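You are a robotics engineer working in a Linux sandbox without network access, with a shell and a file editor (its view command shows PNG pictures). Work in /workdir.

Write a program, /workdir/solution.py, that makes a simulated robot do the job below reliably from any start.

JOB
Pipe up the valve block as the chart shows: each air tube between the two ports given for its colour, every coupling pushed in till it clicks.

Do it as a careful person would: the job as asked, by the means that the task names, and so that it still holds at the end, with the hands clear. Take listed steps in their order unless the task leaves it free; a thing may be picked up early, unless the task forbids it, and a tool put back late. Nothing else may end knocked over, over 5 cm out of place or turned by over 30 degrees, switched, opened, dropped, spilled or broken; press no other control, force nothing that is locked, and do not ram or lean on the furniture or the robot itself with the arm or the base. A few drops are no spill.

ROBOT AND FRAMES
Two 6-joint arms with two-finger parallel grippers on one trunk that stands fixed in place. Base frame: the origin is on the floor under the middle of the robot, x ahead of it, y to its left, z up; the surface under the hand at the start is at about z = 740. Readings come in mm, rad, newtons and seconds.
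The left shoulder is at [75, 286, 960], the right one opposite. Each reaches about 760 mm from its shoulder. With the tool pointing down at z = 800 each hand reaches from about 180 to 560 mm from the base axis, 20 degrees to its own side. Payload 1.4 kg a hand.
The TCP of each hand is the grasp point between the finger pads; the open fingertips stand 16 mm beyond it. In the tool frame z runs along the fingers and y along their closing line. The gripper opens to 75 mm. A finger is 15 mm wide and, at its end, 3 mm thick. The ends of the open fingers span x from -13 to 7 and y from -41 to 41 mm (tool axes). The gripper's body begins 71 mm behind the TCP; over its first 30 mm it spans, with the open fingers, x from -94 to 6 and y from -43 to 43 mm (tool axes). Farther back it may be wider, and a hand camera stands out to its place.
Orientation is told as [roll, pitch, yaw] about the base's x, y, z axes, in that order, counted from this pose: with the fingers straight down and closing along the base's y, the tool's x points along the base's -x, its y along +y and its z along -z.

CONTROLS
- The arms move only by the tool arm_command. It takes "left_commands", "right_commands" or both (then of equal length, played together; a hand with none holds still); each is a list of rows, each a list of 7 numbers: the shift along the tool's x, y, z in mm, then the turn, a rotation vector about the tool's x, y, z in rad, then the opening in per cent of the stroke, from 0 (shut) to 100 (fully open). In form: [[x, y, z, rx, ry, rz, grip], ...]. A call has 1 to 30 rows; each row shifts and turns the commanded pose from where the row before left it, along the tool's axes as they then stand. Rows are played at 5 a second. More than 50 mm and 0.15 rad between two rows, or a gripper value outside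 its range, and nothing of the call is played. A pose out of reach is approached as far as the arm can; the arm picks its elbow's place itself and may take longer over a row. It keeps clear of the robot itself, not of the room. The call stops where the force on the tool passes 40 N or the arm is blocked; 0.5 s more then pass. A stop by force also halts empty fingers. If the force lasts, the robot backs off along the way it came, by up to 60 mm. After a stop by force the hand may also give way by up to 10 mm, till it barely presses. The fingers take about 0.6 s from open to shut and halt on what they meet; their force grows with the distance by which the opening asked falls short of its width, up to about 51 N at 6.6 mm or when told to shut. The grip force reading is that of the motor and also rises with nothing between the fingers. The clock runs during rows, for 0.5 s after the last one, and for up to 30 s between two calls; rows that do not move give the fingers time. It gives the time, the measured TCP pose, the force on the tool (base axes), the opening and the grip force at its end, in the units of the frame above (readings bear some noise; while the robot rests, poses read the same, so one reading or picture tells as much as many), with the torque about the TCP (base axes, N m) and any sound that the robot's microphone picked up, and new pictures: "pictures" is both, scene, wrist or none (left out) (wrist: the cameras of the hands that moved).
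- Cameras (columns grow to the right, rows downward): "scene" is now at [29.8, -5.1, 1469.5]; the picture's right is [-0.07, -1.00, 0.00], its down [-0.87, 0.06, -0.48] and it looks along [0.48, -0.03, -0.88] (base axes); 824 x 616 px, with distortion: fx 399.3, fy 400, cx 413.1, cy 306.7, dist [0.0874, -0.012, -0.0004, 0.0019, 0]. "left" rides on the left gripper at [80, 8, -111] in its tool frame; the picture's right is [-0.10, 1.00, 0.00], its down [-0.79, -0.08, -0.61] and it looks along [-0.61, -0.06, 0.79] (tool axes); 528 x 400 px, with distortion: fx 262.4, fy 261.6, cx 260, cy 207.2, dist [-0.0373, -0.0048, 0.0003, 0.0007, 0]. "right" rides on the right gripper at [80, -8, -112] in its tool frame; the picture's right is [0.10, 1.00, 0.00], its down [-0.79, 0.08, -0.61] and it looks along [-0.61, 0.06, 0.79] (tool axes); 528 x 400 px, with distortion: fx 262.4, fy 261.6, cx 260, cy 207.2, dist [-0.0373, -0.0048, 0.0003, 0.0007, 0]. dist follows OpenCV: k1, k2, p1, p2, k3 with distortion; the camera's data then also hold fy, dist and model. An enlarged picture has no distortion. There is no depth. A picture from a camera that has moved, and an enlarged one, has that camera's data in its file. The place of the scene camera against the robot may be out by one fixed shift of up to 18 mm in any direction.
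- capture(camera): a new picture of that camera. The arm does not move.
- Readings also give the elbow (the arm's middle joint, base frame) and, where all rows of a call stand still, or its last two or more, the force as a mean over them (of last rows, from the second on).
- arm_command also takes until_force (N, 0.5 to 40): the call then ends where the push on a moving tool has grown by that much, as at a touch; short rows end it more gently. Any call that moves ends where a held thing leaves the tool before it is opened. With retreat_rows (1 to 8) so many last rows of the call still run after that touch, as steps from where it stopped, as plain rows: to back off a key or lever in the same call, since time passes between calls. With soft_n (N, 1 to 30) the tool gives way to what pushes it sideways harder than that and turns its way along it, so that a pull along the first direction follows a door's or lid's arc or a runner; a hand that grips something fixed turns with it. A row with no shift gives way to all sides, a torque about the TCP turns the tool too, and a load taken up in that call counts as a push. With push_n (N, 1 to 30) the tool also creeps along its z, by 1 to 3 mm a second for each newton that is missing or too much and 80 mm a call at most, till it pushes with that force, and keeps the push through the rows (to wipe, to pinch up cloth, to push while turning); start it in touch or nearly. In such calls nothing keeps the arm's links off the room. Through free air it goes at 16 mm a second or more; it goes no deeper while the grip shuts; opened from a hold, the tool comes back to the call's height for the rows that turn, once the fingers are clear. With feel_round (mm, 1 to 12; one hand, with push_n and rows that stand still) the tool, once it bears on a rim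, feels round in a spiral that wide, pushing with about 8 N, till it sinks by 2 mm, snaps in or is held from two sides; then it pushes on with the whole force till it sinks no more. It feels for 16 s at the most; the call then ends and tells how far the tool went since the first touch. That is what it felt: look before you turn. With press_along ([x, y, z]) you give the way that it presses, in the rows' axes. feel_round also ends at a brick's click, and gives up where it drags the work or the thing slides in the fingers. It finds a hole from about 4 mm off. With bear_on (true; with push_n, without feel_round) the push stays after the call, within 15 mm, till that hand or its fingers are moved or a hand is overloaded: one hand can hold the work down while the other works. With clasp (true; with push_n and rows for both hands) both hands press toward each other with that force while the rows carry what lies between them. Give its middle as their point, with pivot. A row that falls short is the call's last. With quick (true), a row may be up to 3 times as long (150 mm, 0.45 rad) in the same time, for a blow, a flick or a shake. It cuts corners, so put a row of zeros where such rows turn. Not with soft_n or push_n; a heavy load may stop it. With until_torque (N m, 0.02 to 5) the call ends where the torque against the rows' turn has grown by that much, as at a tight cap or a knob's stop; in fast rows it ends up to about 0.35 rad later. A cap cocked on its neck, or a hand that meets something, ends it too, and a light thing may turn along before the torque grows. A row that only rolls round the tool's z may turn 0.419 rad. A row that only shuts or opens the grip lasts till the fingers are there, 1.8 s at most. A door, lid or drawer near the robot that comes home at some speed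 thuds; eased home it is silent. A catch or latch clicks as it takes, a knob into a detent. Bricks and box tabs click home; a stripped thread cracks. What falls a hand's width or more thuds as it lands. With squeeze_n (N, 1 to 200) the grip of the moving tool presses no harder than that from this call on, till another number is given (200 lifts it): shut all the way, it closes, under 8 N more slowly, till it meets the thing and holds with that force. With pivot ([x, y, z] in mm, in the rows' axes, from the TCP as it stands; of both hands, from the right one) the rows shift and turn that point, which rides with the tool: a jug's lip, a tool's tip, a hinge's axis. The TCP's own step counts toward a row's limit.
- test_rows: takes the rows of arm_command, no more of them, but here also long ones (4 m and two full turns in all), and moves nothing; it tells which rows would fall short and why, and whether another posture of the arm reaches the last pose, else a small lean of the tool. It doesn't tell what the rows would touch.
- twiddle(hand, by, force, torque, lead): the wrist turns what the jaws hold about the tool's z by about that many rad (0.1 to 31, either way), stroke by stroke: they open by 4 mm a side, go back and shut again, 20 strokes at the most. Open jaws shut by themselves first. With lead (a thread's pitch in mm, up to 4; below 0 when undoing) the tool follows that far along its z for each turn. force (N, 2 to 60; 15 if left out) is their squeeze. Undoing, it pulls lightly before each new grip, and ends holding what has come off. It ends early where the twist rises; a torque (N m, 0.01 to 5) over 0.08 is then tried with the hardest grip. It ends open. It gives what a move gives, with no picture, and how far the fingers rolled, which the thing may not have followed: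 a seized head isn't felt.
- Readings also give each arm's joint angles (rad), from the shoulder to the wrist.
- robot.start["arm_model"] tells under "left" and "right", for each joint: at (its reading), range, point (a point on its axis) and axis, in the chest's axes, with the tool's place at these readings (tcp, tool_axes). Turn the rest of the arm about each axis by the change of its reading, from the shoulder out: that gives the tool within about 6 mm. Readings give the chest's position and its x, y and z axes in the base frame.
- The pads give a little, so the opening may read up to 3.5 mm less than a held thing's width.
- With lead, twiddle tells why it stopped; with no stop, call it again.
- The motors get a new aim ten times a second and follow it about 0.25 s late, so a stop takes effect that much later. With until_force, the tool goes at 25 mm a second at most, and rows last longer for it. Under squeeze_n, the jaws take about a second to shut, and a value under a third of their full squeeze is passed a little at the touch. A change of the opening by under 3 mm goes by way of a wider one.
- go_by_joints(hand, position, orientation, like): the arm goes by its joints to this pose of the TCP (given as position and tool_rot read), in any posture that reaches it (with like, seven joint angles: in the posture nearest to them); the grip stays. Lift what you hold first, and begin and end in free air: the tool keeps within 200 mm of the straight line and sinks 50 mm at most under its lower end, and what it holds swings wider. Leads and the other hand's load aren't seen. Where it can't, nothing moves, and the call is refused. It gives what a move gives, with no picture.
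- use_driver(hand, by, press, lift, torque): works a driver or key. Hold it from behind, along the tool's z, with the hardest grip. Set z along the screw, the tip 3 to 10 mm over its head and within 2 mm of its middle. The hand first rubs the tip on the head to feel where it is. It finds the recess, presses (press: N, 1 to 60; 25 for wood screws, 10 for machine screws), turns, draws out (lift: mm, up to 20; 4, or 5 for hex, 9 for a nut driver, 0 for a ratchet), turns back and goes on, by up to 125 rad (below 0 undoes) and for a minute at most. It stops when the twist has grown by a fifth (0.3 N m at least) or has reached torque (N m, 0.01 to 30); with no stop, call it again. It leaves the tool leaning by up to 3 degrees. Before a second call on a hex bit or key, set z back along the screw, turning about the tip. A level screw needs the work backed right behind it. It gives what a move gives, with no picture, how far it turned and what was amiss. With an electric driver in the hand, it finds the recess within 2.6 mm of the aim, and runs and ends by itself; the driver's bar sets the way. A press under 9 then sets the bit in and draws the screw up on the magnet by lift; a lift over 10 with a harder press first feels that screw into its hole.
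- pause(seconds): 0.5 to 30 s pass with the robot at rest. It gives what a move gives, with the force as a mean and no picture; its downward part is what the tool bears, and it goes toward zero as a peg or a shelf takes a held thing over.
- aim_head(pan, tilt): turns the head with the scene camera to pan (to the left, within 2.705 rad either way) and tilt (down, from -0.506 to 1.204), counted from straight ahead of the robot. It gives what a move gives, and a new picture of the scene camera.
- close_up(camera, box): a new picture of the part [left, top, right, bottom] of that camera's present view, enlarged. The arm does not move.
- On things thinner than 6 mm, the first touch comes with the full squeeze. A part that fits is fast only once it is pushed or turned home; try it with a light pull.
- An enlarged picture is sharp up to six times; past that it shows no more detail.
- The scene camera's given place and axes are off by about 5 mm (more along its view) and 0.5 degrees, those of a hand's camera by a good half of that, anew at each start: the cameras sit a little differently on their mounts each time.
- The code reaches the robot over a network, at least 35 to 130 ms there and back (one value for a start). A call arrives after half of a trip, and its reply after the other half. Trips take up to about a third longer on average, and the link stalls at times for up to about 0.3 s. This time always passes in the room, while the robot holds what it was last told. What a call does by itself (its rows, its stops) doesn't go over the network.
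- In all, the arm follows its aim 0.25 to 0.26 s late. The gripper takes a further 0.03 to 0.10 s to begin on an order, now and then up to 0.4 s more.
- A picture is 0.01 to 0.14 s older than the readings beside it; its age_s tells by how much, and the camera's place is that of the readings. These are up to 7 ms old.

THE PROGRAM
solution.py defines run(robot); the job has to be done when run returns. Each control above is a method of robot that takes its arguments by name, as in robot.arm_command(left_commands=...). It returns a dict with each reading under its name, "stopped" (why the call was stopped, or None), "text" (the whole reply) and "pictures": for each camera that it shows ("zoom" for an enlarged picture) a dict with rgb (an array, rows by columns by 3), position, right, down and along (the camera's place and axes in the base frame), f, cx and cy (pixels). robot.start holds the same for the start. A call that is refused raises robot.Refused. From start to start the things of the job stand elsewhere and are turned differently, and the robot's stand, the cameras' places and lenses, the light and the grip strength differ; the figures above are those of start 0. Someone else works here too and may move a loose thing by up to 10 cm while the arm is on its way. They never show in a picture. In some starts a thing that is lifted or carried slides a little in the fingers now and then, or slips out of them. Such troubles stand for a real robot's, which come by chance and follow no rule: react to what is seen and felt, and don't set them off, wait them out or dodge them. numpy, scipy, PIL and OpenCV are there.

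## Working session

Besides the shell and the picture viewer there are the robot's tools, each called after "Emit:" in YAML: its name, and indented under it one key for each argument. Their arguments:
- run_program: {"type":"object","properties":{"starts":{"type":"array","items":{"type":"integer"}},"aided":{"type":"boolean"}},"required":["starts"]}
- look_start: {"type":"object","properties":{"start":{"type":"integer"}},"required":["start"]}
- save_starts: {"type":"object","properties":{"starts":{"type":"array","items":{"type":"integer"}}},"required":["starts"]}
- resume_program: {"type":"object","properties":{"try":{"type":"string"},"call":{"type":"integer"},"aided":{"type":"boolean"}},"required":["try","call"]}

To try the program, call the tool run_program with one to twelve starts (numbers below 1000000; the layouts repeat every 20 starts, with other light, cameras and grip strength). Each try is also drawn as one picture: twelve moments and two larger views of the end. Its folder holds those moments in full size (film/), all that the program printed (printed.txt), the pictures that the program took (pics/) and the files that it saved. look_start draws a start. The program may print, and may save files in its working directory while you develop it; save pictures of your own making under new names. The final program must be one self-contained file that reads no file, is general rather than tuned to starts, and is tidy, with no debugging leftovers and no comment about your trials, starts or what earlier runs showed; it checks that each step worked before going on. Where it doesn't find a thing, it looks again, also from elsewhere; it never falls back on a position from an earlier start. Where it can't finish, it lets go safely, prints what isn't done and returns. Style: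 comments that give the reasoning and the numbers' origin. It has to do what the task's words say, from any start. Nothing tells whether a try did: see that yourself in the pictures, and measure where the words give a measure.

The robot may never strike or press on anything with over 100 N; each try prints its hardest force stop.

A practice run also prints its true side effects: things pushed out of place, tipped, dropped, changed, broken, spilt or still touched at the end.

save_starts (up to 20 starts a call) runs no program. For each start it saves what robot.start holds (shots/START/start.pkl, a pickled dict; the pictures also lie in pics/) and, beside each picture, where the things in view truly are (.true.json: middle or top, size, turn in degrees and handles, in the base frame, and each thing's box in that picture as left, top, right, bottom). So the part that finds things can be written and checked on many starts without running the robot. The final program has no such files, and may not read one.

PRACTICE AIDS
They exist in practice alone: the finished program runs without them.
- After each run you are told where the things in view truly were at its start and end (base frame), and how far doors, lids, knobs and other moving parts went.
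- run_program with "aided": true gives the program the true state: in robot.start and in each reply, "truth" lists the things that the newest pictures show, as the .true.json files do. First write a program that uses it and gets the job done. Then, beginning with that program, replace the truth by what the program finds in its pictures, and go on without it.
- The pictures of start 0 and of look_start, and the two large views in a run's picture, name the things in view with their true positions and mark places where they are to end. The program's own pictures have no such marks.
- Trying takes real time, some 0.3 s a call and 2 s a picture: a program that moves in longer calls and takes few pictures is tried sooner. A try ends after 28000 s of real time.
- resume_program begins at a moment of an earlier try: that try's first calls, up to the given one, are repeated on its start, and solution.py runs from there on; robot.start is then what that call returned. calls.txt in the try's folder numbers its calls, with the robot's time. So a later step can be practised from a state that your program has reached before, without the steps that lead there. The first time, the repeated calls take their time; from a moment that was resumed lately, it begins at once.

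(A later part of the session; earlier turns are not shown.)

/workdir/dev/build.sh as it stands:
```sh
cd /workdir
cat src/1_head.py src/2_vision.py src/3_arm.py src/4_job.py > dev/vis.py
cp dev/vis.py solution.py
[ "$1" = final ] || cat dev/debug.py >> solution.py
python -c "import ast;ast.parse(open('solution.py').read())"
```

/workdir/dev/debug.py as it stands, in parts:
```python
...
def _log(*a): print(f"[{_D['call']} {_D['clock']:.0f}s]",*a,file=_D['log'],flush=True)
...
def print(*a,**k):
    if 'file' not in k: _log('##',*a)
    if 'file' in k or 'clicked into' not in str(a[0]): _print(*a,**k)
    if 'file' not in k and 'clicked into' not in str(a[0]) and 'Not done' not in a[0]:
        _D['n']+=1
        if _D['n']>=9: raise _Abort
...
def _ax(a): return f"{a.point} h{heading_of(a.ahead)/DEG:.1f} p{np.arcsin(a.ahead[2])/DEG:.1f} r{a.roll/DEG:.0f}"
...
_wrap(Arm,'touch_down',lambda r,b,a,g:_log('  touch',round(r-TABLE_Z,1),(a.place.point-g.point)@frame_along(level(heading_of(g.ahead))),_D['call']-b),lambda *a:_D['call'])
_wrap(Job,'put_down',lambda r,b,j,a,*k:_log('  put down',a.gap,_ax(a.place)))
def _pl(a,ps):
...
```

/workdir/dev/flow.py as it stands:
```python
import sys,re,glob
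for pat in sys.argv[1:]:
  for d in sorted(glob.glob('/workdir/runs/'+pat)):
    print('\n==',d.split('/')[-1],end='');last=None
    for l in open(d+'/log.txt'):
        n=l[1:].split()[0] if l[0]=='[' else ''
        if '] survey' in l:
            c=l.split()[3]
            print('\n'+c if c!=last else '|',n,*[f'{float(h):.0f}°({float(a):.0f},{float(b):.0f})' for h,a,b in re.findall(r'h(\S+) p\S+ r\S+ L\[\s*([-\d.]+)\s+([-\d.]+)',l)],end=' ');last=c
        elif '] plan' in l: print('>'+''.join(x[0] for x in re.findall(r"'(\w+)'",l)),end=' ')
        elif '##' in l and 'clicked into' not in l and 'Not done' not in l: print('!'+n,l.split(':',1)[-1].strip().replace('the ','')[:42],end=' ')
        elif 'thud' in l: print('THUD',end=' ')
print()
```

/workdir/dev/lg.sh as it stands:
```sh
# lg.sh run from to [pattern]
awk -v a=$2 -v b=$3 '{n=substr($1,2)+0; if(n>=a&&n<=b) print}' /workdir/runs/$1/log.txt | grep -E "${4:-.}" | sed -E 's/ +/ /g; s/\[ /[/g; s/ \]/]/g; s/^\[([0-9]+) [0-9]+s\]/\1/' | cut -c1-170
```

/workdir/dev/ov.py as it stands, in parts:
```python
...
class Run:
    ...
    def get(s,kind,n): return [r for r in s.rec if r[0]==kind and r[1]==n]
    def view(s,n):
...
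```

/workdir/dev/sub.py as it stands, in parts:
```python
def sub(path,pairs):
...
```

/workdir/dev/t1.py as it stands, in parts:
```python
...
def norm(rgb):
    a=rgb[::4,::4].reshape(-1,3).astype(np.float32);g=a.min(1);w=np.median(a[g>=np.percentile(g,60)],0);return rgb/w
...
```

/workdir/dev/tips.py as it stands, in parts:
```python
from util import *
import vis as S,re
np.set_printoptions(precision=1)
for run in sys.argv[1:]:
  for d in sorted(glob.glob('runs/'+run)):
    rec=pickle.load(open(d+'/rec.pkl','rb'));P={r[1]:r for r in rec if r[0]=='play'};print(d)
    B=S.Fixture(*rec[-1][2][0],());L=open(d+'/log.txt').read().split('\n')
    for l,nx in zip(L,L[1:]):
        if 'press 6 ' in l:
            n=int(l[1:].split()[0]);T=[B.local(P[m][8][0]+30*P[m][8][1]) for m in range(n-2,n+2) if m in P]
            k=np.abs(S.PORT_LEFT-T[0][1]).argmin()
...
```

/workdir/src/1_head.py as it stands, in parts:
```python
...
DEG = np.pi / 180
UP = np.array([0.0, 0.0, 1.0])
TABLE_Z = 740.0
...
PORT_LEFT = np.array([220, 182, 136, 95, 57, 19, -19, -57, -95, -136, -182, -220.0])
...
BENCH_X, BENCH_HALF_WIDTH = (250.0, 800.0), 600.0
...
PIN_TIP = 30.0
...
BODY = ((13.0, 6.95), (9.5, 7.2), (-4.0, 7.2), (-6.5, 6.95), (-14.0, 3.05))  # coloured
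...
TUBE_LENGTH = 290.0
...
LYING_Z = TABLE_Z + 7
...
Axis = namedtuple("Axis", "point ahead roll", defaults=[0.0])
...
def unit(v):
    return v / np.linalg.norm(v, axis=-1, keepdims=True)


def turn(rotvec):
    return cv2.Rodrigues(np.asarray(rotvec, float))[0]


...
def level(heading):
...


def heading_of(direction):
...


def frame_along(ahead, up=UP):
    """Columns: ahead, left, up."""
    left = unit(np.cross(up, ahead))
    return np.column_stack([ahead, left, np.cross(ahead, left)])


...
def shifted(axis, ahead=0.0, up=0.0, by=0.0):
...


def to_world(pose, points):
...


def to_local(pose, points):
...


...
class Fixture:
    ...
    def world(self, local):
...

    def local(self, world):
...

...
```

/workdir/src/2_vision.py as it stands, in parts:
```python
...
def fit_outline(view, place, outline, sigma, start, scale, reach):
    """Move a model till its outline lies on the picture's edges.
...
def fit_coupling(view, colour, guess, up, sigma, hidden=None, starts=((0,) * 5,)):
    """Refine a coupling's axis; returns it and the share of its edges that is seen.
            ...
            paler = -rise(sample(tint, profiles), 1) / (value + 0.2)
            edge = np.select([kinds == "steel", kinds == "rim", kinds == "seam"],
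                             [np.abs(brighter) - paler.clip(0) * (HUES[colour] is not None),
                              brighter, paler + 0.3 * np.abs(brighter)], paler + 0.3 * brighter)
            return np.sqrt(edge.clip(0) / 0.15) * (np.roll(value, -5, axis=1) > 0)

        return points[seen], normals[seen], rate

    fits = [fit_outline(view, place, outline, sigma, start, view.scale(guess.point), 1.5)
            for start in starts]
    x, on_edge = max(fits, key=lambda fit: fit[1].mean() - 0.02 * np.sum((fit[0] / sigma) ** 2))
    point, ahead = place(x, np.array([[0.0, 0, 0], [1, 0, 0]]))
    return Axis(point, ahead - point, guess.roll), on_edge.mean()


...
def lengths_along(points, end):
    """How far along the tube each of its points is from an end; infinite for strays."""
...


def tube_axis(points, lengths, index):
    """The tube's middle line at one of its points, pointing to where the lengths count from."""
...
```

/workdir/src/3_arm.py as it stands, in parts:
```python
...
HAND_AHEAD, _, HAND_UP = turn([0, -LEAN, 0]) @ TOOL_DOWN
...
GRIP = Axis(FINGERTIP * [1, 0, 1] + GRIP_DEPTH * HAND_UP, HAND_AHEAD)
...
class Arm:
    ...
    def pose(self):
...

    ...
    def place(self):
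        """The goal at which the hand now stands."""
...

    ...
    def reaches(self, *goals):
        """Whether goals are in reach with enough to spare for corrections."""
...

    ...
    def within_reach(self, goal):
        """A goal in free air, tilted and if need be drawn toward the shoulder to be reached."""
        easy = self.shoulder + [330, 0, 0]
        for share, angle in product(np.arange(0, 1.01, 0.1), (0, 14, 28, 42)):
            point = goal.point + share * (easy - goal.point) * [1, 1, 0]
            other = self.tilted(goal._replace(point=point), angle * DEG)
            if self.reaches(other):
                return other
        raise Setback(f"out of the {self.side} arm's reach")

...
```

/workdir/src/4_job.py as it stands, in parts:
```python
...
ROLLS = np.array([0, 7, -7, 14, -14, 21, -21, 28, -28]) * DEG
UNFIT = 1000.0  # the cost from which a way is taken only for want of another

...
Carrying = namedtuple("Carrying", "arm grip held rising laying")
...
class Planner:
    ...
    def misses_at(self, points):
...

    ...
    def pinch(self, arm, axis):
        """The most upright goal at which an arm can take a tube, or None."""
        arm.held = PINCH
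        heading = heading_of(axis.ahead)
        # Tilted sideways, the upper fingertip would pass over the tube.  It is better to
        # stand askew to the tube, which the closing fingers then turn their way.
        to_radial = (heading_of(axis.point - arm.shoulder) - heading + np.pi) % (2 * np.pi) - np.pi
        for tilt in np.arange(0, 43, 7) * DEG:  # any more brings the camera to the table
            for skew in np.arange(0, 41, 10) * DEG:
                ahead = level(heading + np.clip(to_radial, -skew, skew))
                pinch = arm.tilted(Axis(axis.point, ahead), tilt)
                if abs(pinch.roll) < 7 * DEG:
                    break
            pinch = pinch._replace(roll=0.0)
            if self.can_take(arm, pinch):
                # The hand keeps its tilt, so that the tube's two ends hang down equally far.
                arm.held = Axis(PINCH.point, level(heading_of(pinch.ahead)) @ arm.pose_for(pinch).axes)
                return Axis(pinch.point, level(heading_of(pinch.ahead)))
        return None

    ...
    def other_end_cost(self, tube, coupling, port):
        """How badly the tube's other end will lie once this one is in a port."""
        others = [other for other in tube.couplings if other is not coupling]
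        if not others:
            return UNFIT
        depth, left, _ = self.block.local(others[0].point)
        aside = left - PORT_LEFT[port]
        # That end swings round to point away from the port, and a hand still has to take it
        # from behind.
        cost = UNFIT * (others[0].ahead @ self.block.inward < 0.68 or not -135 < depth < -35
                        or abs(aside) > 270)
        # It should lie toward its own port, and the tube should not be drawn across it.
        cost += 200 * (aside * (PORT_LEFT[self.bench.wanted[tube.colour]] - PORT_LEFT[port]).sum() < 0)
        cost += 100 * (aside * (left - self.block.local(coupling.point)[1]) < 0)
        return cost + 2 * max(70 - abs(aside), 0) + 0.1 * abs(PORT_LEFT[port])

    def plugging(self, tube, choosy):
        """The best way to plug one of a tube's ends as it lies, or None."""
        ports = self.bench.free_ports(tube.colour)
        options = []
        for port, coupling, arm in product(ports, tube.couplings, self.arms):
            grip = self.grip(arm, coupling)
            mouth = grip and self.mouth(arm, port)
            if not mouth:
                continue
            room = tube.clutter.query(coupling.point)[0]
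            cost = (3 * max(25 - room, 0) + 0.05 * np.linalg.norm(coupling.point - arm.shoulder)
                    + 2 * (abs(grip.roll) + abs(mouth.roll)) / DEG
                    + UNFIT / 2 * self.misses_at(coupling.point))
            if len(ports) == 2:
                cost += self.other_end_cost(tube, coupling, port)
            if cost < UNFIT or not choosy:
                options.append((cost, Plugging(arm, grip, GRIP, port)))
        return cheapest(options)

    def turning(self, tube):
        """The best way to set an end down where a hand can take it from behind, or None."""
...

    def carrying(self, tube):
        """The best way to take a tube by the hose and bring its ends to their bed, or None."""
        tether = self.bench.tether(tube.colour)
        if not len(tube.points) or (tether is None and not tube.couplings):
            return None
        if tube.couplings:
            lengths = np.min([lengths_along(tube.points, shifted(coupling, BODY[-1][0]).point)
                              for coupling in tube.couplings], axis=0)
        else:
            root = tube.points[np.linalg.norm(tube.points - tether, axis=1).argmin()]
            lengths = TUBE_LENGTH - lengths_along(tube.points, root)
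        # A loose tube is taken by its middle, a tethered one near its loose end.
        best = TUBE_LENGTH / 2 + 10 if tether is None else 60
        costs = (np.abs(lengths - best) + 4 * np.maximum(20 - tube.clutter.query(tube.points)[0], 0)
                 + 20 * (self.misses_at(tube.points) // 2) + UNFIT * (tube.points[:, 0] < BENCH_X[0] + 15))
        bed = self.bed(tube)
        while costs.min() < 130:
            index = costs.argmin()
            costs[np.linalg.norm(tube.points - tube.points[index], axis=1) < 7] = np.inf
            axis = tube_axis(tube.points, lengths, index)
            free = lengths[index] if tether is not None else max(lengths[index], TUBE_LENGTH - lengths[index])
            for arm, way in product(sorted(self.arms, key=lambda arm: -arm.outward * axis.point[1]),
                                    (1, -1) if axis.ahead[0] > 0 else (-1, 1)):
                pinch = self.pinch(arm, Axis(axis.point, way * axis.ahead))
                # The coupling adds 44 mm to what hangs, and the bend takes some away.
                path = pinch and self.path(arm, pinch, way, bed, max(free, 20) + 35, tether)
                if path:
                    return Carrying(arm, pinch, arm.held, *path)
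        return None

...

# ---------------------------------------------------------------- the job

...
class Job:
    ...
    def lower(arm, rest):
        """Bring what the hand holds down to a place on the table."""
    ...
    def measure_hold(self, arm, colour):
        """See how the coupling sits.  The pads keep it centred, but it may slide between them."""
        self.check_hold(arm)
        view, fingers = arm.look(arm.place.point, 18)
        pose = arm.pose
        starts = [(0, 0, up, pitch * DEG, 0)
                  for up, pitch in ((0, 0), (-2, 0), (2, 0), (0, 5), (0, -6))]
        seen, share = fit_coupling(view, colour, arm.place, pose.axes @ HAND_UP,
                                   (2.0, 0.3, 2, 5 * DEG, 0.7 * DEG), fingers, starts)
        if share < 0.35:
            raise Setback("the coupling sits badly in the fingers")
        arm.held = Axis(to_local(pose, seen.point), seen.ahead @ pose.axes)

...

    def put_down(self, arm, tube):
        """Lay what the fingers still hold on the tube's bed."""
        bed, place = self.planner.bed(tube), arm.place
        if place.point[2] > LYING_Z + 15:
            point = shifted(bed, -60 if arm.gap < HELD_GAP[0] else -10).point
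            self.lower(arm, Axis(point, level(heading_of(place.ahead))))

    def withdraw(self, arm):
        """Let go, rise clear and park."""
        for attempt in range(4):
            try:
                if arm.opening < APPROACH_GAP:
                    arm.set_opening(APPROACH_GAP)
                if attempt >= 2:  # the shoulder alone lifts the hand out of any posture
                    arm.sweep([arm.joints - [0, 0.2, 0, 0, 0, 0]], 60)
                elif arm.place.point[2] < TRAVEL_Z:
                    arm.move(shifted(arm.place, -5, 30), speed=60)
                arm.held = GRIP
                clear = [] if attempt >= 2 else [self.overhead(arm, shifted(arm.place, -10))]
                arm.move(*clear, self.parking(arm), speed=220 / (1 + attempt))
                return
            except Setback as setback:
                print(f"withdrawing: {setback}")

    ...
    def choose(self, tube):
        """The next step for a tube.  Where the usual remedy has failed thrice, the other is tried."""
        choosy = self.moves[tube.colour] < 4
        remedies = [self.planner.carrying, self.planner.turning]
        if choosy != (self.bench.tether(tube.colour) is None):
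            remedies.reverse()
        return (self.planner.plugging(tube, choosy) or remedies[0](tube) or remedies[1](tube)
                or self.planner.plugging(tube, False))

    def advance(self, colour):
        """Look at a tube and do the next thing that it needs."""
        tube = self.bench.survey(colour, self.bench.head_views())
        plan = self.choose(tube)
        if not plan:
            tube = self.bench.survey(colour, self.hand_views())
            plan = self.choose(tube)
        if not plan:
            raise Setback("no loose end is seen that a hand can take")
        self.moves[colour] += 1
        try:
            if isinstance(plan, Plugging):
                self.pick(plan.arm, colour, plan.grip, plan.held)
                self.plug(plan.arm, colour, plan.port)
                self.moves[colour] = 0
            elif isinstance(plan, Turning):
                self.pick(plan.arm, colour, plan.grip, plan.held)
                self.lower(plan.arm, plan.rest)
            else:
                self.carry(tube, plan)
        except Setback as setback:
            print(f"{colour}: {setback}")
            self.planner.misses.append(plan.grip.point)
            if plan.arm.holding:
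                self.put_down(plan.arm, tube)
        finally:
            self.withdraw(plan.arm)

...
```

```bash
cd /workdir; python dev/flow.py '030*'; python dev/tips.py '030*' | grep MISS
```

```text
== 030_start21
green 34 -79°(-64,184) -79°(-113,174) >Cl | 64 -30°(-74,110) -23°(-95,42) >Pl4 | 98 24°(-72,105) >PlC 
yellow 138 92°(-4,-351) 92°(-54,-355) >Cr | 170 21°(-97,-67) 28°(-78,-112) >Pr3 | 209 -35°(-73,-96) >PrD 
blue 244 -82°(-49,296) -82°(0,304) >Cl | 274 -29°(-92,186) -25°(-68,249) >Pl1 | 308 39°(-62,236) >PlB 
orange 346 113°(64,-324) 114°(110,-304) >Cr | 384 25°(-97,-167) 36°(-79,-202) >Pr6 | 420 -32°(-79,-186) >PrE 
black 455 -74°(137,282) -74°(182,295) >Cl | 486 -22°(-101,237) -27°(-74,275) >Pl2 | 523 60°(-68,242) >PlA 
red 558 75°(-164,-217) 76°(-115,-229) >Cr | 587 24°(-76,-312) 27°(-95,-250) >Pr5 | 626 -63°(-81,-256) >PrF 
== 030_start3
green 36 -126°(-143,309) -126°(-182,339) >Cl | 67 -21°(-120,40) -35°(-92,99) >Pr4 | 104 36°(-88,90) >PlC 
yellow 138 59°(-115,-208) 58°(-72,-234) >Cr | 169 -33°(-157,-126) -41°(-160,-66) >Cr | 200 27°(-215,-104) >Cr !219 right arm stopped: stopped in row 1 (right | 224 29°(-215,-104) >Cr | 256 116°(-136,-107) >Pr3 !311 coupling did not click into port 3 | 317 -12°(-73,-71) >Pr3 !370 coupling did not click into port 3 
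blue 376 -128°(-112,209) -128°(-150,242) >Cl | 405 -28°(-70,266) -28°(-108,214) >Pl1 | 441 44°(-65,250) >PlB 
orange 476 84°(201,-218) 85°(150,-213) >Cr | 507 29°(-93,-141) 35°(-78,-172) >Pr6 | 543 -21°(-75,-161) >PrE 
black 581 -107°(36,274) -116°(87,276) >Cl | 612 -29°(-85,280) -19°(-136,231) >Pl2 | 649 64°(-77,251) >PlA 
red 688 103°(-92,-336) 98°(-139,-340) >Cr | 720 26°(-86,-292) 27°(-109,-231) >Pr5 | 757 -65°(-80,-260) >PrF 
yellow 793 -29°(-82,-92) >Pr3 !816 right arm stopped: stopped in row 1 (right | 822 15°(-74,-37) >Pr3 !839 something is in right hand's way | 843 15°(-74,-37) >Pr3 !860 something is in right hand's way | 864 15°(-74,-37) >Pr3 !881 something is in right hand's way | 885 15°(-74,-37) >Pr3 !902 something is in right hand's way | 906 14°(-74,-37) >Pr3 !923 something is in right hand's way 
== 030_start30
green 38 -81°(-84,366) -82°(-35,374) >Cl | 72 -20°(-130,40) -33°(-95,104) >Pl4 | 109 34°(-90,90) >PlC 
yellow 145 110°(-6,-308) 110°(-53,-324) >Cr | 176 30°(-107,-54) 27°(-76,-113) >Pr3 | 210 -35°(-71,-98) >PrD 
blue 247 -115°(-54,239) -116°(-9,219) >Cl | 281 -30°(-142,293) -33°(-97,338) >Pl1 | 314 63°(-94,292) >PlB 
orange 349 90°(70,-309) 91°(120,-309) >Cr | 385 23°(-95,-177) 33°(-77,-218) >Pr6 | 421 -31°(-73,-200) >PrE 
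black 457 -119°(89,343) -114°(50,372) >Cl !485 tube is not in fingers | 490 -129°(102,357) -125°(46,356) >Cl | 523 -28°(-84,272) -40°(-104,232) >Pl2 !562 coupling did not click into port 2 !565 out of left arm's reach 
red 567 70°(-105,-312) 70°(-151,-294) >Cr | 596 27°(-75,-285) 28°(-95,-223) >Pr5 | 633 -62°(-70,-251) >PrF 
black 669 61°(-74,242) -22°(-47,62) >PlA | 704 -43°(-45,64) >Pl2 
289 r 3 MISS [-1. 3. 0.2] [-0.6 1.8 -1.5] [ 1.3 0.5 -0.3] [-0.7 1.7 -4. ] q3 1.83 [ -8   1 -18 -21  13   1]
308 r 3 MISS [-11.6 -3.4 -3.9] [-8.9 -3.4 -4.8] [-0.1 -6.6 -4.4] [-2.2 -4.2 -7.6] q3 1.84 [ -3  -2 -19 -26   2   5]
345 r 3 MISS [-9.8 -1.8 -1.4] [-7.9 -3.6 -4.9] [ 0.8 -6. -3.9] [-1.3 -4.4 -7.5] q3 1.83 [ -5  -6 -19 -43   1   6]
367 r 3 MISS [-4.9 -1.5 -1.4] [-3.5 -2. -2.4] [ 1.1 -4.3 -1.9] [-1. -4.1 -7.1] q3 1.82 [ -5   1 -24 -14   1   4]
550 l 2 MISS [-0.4 0.9 -1.3] [-0.3 1.4 -3.7] [ 2.8 2.5 -3.7] [ 4.8 0.3 -7.4] q3 2.39 [  6   4 -15  -4  13   5]
```

```bash
cd /workdir && sh dev/lg.sh 030_start3 138 200 'plan|touch|opening|HEARD' | cut -c1-150; sh dev/lg.sh 030_start30 523 566 'sight|held|ports|press|HEARD' | cut -c1-110; python dev/ov.py c4 w420 030_start3 137 168 199 255 030_start30 523 539 542 543
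```

```text
138 plan ('Carrying', 'right', '[441.7 -402.5 742.] h13.8 p0.0 r0 t0', 'tips L[-47.8 -65.8 178.] [260. -208. 768.] h-64.9 p-0.0 r0') 0.4s
148 touch -2.6 [1.6 -0. -2.5] 6
156 touch -2.3 [2.1 0.6 0.4] 5
157 opening 8.0 7.2 0.6 [438.4 -399.4 739.6] h13.8 p0.2 r-0
159 opening 0.0 3.2 25.9 [437.9 -398.2 739.1] h13.8 p0.0 r0
160 opening 0.0 3.2 25.7 [437.9 -398.2 739.1] h13.8 p0.0 r0
165 opening 26.0 25.9 0.1 [257.4 -209.7 767.3] h-64.9 p0.4 r-0
169 plan ('Carrying', 'right', '[264.5 -203.4 742.] h67.3 p0.0 r0 t0', 'tips L[-47.8 -65.8 224.3] [260. -227.8 768.] h115.1 p0.0 r0') 0.2s
178 touch -0.7 [0.3 -0.7 -0.7] 6
187 touch -1.4 [-0.2 -0.4 -0.6] 6
188 opening 8.0 7.9 0.7 [255.7 -201.9 741.] h67.4 p-0.6 r0
190 opening 0.0 3.6 5.4 [256.5 -201.9 740.5] h67.4 p-1.0 r1
191 opening 0.0 3.6 10.5 [256.5 -201.8 740.5] h67.4 p-1.0 r1
196 opening 26.0 26.3 0.0 [258.8 -228.6 767.8] h115.2 p-0.4 r1
200 plan ('Carrying', 'right', '[263.8 -257.2 742.] h62.6 p0.0 r0 t0', 'tips L[-47.8 -65.8 199.6] [260. -217.3 768.] h115.1 p0.0 r0') 0.3s
525 sight [369.4 284.9 746.6] h-27.9 p-1.1 r0 d [-0.1 1.8 -0.4] [0.37, 0.86]
528 sight [368.9 285. 746.6] h-27.8 p-0.4 r0 d [-0.4 -0.2 -0.] [0.95, 0.93]
533 held [-2.2 0.1 1.1] yaw,pitch [0.2 -2.9] tip [-2.2 0.2 -0.4] [0.79] 12.2
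535 ports ['[-0. 0.7 1.]0.67']
539 held [-0.4 0. 0.1] yaw,pitch [-0.3 -13.2] tip [-1.2 -0.1 -6.8] [0.89] 12.2
540 ports ['[0.8 1.5 0.6]0.47']
542 held [-0.6 0.1 0.1] yaw,pitch [-0.5 -13.3] tip [-1.4 -0.2 -6.8] [0.95] 12.2
543 ports ['[-0.6 0.6 6.4]0.15']
550 press 6 tip [2.8 2.5 -3.7] h0.6 p-0.6 r0 F [-3.2, -0.2, -1.6] 12.2
551 press 22 tip [4.8 0.3 -7.4] h0.1 p-1.3 r1 F [-0.3, -1.2, -0.2] 12.2
555 ports ['[1.8 -1.1 0.5]0.93']
558 held [-0.5 0.1 0.1] yaw,pitch [-0.7 -13.3] tip [-1.3 -0.3 -6.8] [0.96] 12.2
559 ports ['[-1.2 -0.4 7.1]0.10']
561 held [-0.4 0. 0.1] yaw,pitch [-0.8 -13.2] tip [-1.2 -0.4 -6.8] [0.92] 12.2
562 ports ['[-0.1 0.2 3.1]0.17']
```

View /tmp/a.png

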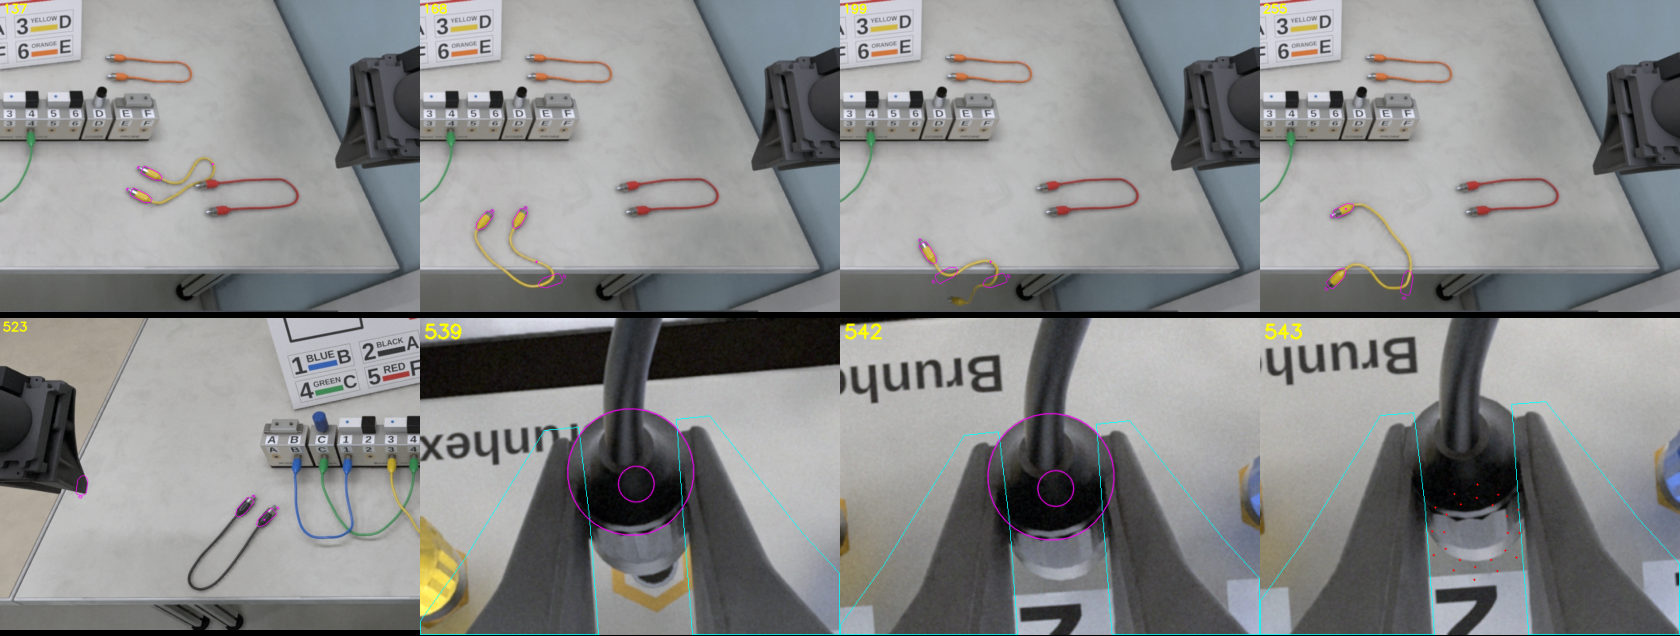

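```bash
cd /workdir && cat > /tmp/e.py <<'E'
import sys;sys.path.insert(0,'dev')
from sub import sub
sub('src/1_head.py',[
("def frame_along(",'''def angle_between(start, end):
    """The turn about the vertical, to the left, that takes one direction to another."""
    return (heading_of(end) - heading_of(start) + np.pi) % (2 * np.pi) - np.pi


def frame_along('''),
])
sub('src/2_vision.py',[
(("    x, on_edge = max(fits","    point, ahead = place"),'''    x, on_edge = max(fits, key=merit)
'''),
("    fits = [fit_outline(view, place, outline, sigma",'''    def merit(fit):
        x, on_edge = fit
        # Seen end-on the outline is a mere circle, which fits the body's rear all too well.
        end_on = unit(x[:3] - eye) @ turn([0, x[3], x[4]])[:, 0] > np.cos(9 * DEG)
        return on_edge.mean() - 0.02 * np.sum((x / sigma) ** 2) - 0.5 * end_on

    fits = [fit_outline(view, place, outline, sigma'''),
])
sub('src/3_arm.py',[("(0, 14, 28, 42)):","(0, 14, -14, 28, -28, 42)):")])
sub('src/4_job.py',[
("        to_radial = (heading_of(axis.point - arm.shoulder) - heading + np.pi) % (2 * np.pi) - np.pi\n","        to_radial = angle_between(axis.ahead, axis.point - arm.shoulder)\n"),
("inward < 0.68","inward < 0.6"),
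(("    def carrying(self","# ---------------------------------------------------------------- the job"),'''    def carrying(self, tube, choosy):
        """The best way to take a tube by the hose and bring its ends to their bed, or None."""
        tether = self.bench.tether(tube.colour)
        if not len(tube.points) or (tether is None and not tube.couplings):
            return None
        if tube.couplings:
            lengths = np.min([lengths_along(tube.points, shifted(coupling, BODY[-1][0]).point)
                              for coupling in tube.couplings], axis=0)
        else:
            root = tube.points[np.linalg.norm(tube.points - tether, axis=1).argmin()]
            lengths = TUBE_LENGTH - lengths_along(tube.points, root)
        # A tethered tube is taken near its loose end.  A loose one is taken by its middle, or
        # else its longer end would land first and fold back.
        best, leeway = (60, 130) if tether is not None else (TUBE_LENGTH / 2, 45 if choosy else 130)
        costs = (np.abs(lengths - best) + 3 * np.maximum(16 - tube.clutter.query(tube.points)[0], 0)
                 + 20 * (self.misses_at(tube.points) // 2)
                 + UNFIT * (tube.points[:, 0] < BENCH_X[0] + 18))
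        while costs.min() < leeway:
            index = costs.argmin()
            costs[np.linalg.norm(tube.points - tube.points[index], axis=1) < 7] = np.inf
            axis = tube_axis(tube.points, lengths, index)
            for arm, way in product(sorted(self.arms, key=lambda arm: -arm.outward * axis.point[1]),
                                    (1, -1) if axis.ahead[0] > 0 else (-1, 1)):
                pinch = self.pinch(arm, Axis(axis.point, way * axis.ahead))
                path = pinch and self.path(arm, tube, pinch, way, lengths[index])
                if path:
                    return Carrying(arm, pinch, arm.held, *path)
        return None

    def hanging(self, tube, pinch, way, length, bed):
        """How far the pins will hang under the fingers, and the ways of laying them down.

        Each way is the side (1: left) to which the hand heads, and the heading from the
        fingers to the pins.  way: 1 if the hand heads along the tube toward its loose end.
        """
        tether, heading = self.bench.tether(tube.colour), heading_of(bed.ahead)
        if tether is not None:  # turned the other way, the tube would get a curl
            side = way * np.copysign(1, (bed.point - tether) @ self.block.left)
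            return max(length, 20) + HANGING_COUPLING, [(side, heading)]
        ahead = sum(coupling.ahead for coupling in tube.couplings)
        if np.linalg.norm(ahead) < 2 * np.cos(15 * DEG):
            longer = max(length, TUBE_LENGTH - length)
            return longer + HANGING_COUPLING, [(1, heading), (-1, heading)]
        # With its ends side by side the tube lies in its own shape, to which it will spring
        # back.  Some are bent, so that the couplings point aside; turned over, to the other.
        chord = np.mean([shifted(end, PIN_TIP).point for end in tube.couplings], axis=0) - pinch.point
        side, bend = np.sign(angle_between(chord, pinch.ahead)), angle_between(chord, ahead)
        return np.linalg.norm(chord) + 12, [(side, heading - bend), (-side, heading + bend)]

    def path(self, arm, tube, pinch, way, length):
        """Goals that lift a pinched tube, and goals that lay it down; None if out of reach.

        The hand draws back as it comes down, so that the couplings trail and point ahead.
        """
        tether, bed = self.bench.tether(tube.colour), self.bed(tube)
        hang, ways = self.hanging(tube, pinch, way, length, bed)

        def aloft(point, height, ahead):
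            point = np.append(point[:2], TABLE_Z + height)
            if tether is not None:
                slack = 0.85 * (TUBE_LENGTH - length)
                point = tether + (point - tether) * min(slack / np.linalg.norm(point - tether), 1)
            return Axis(point, ahead)

        height = hang + 80  # the pins pass over the plugged tubes
        rising = [aloft(pinch.point, height, pinch.ahead)] if tether is None else []
        depth, left, _ = self.block.local(pinch.point)
        if depth > -70 and abs(left) > PORT_LEFT[0]:  # the ends have to go round the block's corner
            corner = self.block.world((-70, np.sign(left) * np.clip(abs(left), 300, 400), 0))
            rising.append(aloft(corner, height, pinch.ahead))
        tips = shifted(bed, PIN_TIP).point
        # The tube has to lie aslant enough for its bend to stay 30 mm from the bench's edge.
        least = np.arccos(min((tips[0] - BENCH_X[0] - 30) / hang, 1))
        for (side, heading), dip in product(ways, (0, 0.2, 0.4)):  # a dip rights a tilted hand
            chord = level(heading if abs(heading) > least else np.copysign(least, bed.ahead[1]))
            across = unit(side * np.cross(UP, chord) - dip * UP)
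            laying = [aloft(tips - hang * np.cos(angle) * chord, hang * np.sin(angle), across)
                      for angle in (75 * DEG, 55 * DEG, 35 * DEG, np.arcsin(28 / hang))]
            if arm.reaches(*laying[1:]):
                return ([*rising, aloft(tips + 10 * chord, height, across)],
                        [aloft(tips, hang + 15, across), *laying])
        return None


'''),
("UNFIT = 1000.0","HANGING_COUPLING = 35.0  # its 44 mm, less what the tube's bend takes up\nUNFIT = 1000.0"),
(('        """The next step for a tube.',"    def advance"),'''        """The next step for a tube, or None.  The surest kinds of step come first."""
        planner, moves = self.planner, self.moves[tube.colour]
        if self.bench.tether(tube.colour) is None:
            plan = planner.plugging(tube, True) or (moves < 4 and planner.carrying(tube, True))
        else:  # where turning has not helped, hanging free lets the end untwist
            plan = (planner.plugging(tube, True) or (moves % 2 == 0 and planner.turning(tube))
                    or planner.carrying(tube, True))
        return (plan or planner.plugging(tube, False) or planner.turning(tube)
                or planner.carrying(tube, False))

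'''),
("            if cost < UNFIT or not choosy:","            if cost < UNFIT or (not choosy and self.misses_at(coupling.point) < 3):"),
('''            if plan.arm.holding:
                self.put_down(plan.arm, tube)
        finally:
            self.withdraw(plan.arm)''','''            if plan.arm.holding:
                self.put_down(tube, plan)
        self.withdraw(plan.arm)'''),
(("    def put_down(","    def withdraw"),'''    def put_down(self, tube, plan):
        """Lay what the fingers still hold on the tube's bed."""
        arm = plan.arm
        arm.held = plan.held
        point = shifted(self.planner.bed(tube), -90 if isinstance(plan, Carrying) else -10).point
        try:
            if arm.place.point[2] > LYING_Z + 15:
                self.lower(arm, Axis(point, level(heading_of(arm.place.ahead))))
        except Setback as setback:
            print(f"putting down: {setback}")

'''),
(("        starts = [(0, 0, up, pitch","        if share < 0.35"),'''        starts = [(0, 0, up, pitch * DEG, 0)
                  for up, pitch in ((0, 0), (-2, 0), (2, 0), (4, 0), (0, 5), (0, -5), (0, 11))]
        usual = Axis(to_world(pose, GRIP.point), pose.axes @ GRIP.ahead)
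        seen, share = fit_coupling(view, colour, usual, pose.axes @ HAND_UP,
                                   (2.5, 0.3, 2.5, 6 * DEG, 0.7 * DEG), fingers, starts)
'''),
])
sub('dev/debug.py',[("lambda r,b,j,a,*k:_log('  put down',a.gap,_ax(a.place))","lambda r,b,j,t,p:_log('  put down',p.arm.gap,_ax(p.arm.place))")])
E
python /tmp/e.py && sh dev/build.sh; cat > dev/holds.py <<'E'
from ov import *
import types
np.set_printoptions(precision=1)
F=S.frame_along(S.HAND_AHEAD,S.HAND_UP)
for name in sys.argv[1:]:
    R=Run(name);Q=[]
    for r in R.rec:
        if r[0]=='coupling' and R.get('hand',r[1]) and R.get('hand',r[1])[0][4]<16:
            v=R.view(r[1]);arm=types.SimpleNamespace(gap=12.2,look=lambda *a:(v,v.fingers),pose=v.pose,place=S.Axis(*r[3]))
            try: S.Job.measure_hold(S.Job,arm,r[2])
            except S.Setback: print(name,r[1],'bad');continue
            new=(S.shifted(arm.held,30).point-S.shifted(S.GRIP,30).point)@F;old=(S.to_local(v.pose,S.shifted(S.Axis(*r[5]),30).point)-S.shifted(S.GRIP,30).point)@F
            Q.append(new)
            if np.abs(new-old)[1:].max()>.9: print(name,r[1],r[2],old,new)
    print(name,len(Q),np.mean(Q,0),np.std(Q,0))
E
python dev/holds.py 030_start30 030_start21 030_start3 029_start21
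```

```text
030_start30 533 black [-2.2  0.2 -0.4] [-2.9  0.4  1.7]
030_start30 539 black [-1.2 -0.1 -6.8] [1.  0.3 1.1]
030_start30 542 black [-1.4 -0.2 -6.8] [ 2.3 -0.4 -1.5]
030_start30 558 black [-1.3 -0.3 -6.8] [1.2 0.3 0.8]
030_start30 561 black [-1.2 -0.4 -6.8] [1.2 0.3 0.8]
030_start30 714 black [-0.3  0.2 -2.4] [-1.5 -0.  -3.6]
030_start30 719 black [ 0.   0.3 -6. ] [-0.4  0.3  1.6]
030_start30 722 black [ 0.7  0.3 -5.9] [-0.3 -0.1 -3.7]
030_start30 41 [-0.1  0.1  0.1] [1.2 0.2 1.2]
030_start21 36 [-1.6 -0.  -0.7] [1.3 0.2 1.4]
030_start3 630 black [-1.  -0.  -2.7] [1.4 0.2 3.8]
030_start3 41 [-1.1  0.1 -0.2] [1.4 0.2 1.2]
029_start21 619 red [-1.7 -1.3 -4.2] [-2.1 -0.2 -0. ]
029_start21 622 red [-2.3 -1.9 -3.8] [-0.5 -0.7 -4.2]
029_start21 36 [-1.2 -0.  -0.4] [1.7 0.4 1.3]
```

```bash
cd /workdir; ls; wc -l src/*.py; cat dev/build.sh; cat src/1_head.py
```

```text
dev
pics
runs
shots
solution.py
src
start0
  164 src/1_head.py
  450 src/2_vision.py
  381 src/3_arm.py
  681 src/4_job.py
 1676 total
cd /workdir
cat src/1_head.py src/2_vision.py src/3_arm.py src/4_job.py > dev/vis.py
cp dev/vis.py solution.py
[ "$1" = final ] || cat dev/debug.py >> solution.py
python -c "import ast;ast.parse(open('solution.py').read())"
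"""Pipe up the valve block as its chart shows.

The head camera finds the ports, reads the chart and finds the tubes.  A tube that
lies beside the block points the wrong way for the wrists, so it is first lifted by
its bend and laid in front of its ports.  Then a hand takes each coupling, leaning
back so that its camera looks along it, and steers the pin into the port by what
that camera sees of both.  A coupling counts as plugged once it has clicked and
stands a light pull.  Every step is planned from a fresh look, so a step that fails
is simply followed by whatever the tube needs next.

Lengths are in mm, angles in rad, forces in N.  The sizes of the parts were
measured in close-ups.  "World" is the base frame as the head camera sees it.
"""
from collections import Counter, namedtuple
from itertools import combinations, product

import cv2
import numpy as np
from scipy.optimize import least_squares
from scipy.sparse.csgraph import dijkstra
from scipy.spatial import cKDTree
from scipy.spatial.transform import Rotation

DEG = np.pi / 180
UP = np.array([0.0, 0.0, 1.0])
TABLE_Z = 740.0

# The block: twelve ports in a level row on its upright front, each in a brass hexagon.
PORT_NAMES = "ABC123456DEF"
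PORT_LEFT = np.array([220, 182, 136, 95, 57, 19, -19, -57, -95, -136, -182, -220.0])
PORT_Z = TABLE_Z + 41
HEXAGON_FLATS = (5.0, 6.9)  # from the port's middle to the brass ring's inner and outer flats
# Boxes (low corner, high corner) from the middle of the row, as (into the block, left, up):
# the bodies, and the valves and knobs that stand on them.
BLOCK_BOXES = (((0, -241, -41), (50, 241, 34)), ((20, -232, 34), (48, 232, 58)),
               ((22, -150, 58), (48, 150, 80)))
# The block stands in the middle of a bench 1200 wide.  At the bench's right end is a wall
# with a sill, and the robot's own base plate reaches up to its front.
BENCH_X, BENCH_HALF_WIDTH = (250.0, 800.0), 600.0
WALL_BOX = ((-600, -900, -41), (500, -555, 900))
ROBOT_BOX = ((-200, -450, 0), (160, 450, 870))  # from the base's origin
# The chart draws the row at a smaller scale.  It is 420 by 300 and leans back by 30
# degrees; its boxes count from the middle of its row of dots.
CHART_SCALE = 0.82
CHART_BOXES = (((-112, -217, -184), (60, 217, -130)), ((-80, -217, -130), (60, 217, -40)),
               ((-28, -217, -40), (60, 217, 85)))

# A coupling is round about its axis.  It is placed by the point of the axis where the
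# fingers take it, and shaped by (distance ahead of that point, radius).
PIN_TIP = 30.0
SLEEVE = ((21.0, 6.0), (20.0, 6.95), (13.0, 6.95))  # steel
BODY = ((13.0, 6.95), (9.5, 7.2), (-4.0, 7.2), (-6.5, 6.95), (-14.0, 3.05))  # coloured
PLUG_LENGTH = 37.0  # what stands out of a port
TUBE_LENGTH = 290.0
TUBE_RADIUS = 2.0
LYING_Z = TABLE_Z + 7
# Hues in degrees, once the picture is balanced so that the table is grey.
HUES = {"red": 2, "orange": 22, "yellow": 48, "green": 137, "blue": 220, "black": None}

# A coupling's or a port's place and direction.  As a goal for a hand it also tells how far
# the hand is rolled about that direction, which is how it gains reach.
Axis = namedtuple("Axis", "point ahead roll", defaults=[0.0])
Pose = namedtuple("Pose", "position axes")


class Setback(Exception):
    """A step did not work out; the hand has to let go and the robot to look afresh."""


# ---------------------------------------------------------------- geometry

def unit(v):
    return v / np.linalg.norm(v, axis=-1, keepdims=True)


def turn(rotvec):
    return cv2.Rodrigues(np.asarray(rotvec, float))[0]


def rotvec(matrix):
    return Rotation.from_matrix(matrix).as_rotvec()


def level(heading):
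    return np.array([np.cos(heading), np.sin(heading), 0.0])


def heading_of(direction):
    return np.arctan2(direction[1], direction[0])


def angle_between(start, end):
    """The turn about the vertical, to the left, that takes one direction to another."""
    return (heading_of(end) - heading_of(start) + np.pi) % (2 * np.pi) - np.pi


def frame_along(ahead, up=UP):
    """Columns: ahead, left, up."""
    left = unit(np.cross(up, ahead))
    return np.column_stack([ahead, left, np.cross(ahead, left)])


def frame_of(axis):
    return frame_along(axis.ahead) @ turn([axis.roll, 0, 0])


def axis_of(point, frame):
    _, left, up = frame[:, 1] @ frame_along(frame[:, 0])
    return Axis(point, frame[:, 0], np.arctan2(up, left))


def shifted(axis, ahead=0.0, up=0.0, by=0.0):
    return axis._replace(point=axis.point + ahead * axis.ahead + up * UP + by)


def to_world(pose, points):
    return pose.position + np.asarray(points, float) @ pose.axes.T


def to_local(pose, points):
    return (points - pose.position) @ pose.axes


def spread(direction, along, across):
    """Covariance with one standard deviation along a direction and another across it."""
    outer = np.outer(direction, direction)
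    return along ** 2 * outer + across ** 2 * (np.eye(3) - outer)


def rings(profile, count=36):
    """Points on a round shape, in its own (ahead, left, up) frame."""
    angles = np.arange(count) * 2 * np.pi / count
    return np.array([(ahead, radius * np.sin(a), radius * np.cos(a))
                     for ahead, radius in profile for a in angles])


class Fixture:
    """Something that stands still, with its own frame and the boxes that it fills."""

    def __init__(self, middle, heading, boxes):
        self.middle = np.array(middle, float)
        self.frame = frame_along(level(heading))
        self.inward, self.left = self.frame[:, 0], self.frame[:, 1]
        self.boxes = [np.array(box, float) for box in boxes]

    def world(self, local):
        return self.middle + np.asarray(local, float) @ self.frame.T

    def local(self, world):
        return (world - self.middle) @ self.frame

    def port(self, index):
        return self.middle + np.multiply.outer(PORT_LEFT[index], self.left)

    def corners(self):
        return [self.world([(x, y, z) for x in box[:, 0] for y in box[:, 1] for z in box[:, 2]])
                for box in self.boxes]

    def clearance(self, points):
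        local = self.local(points)
        return min((np.linalg.norm(local - np.clip(local, *box), axis=1).min()
                    for box in self.boxes), default=np.inf)
```

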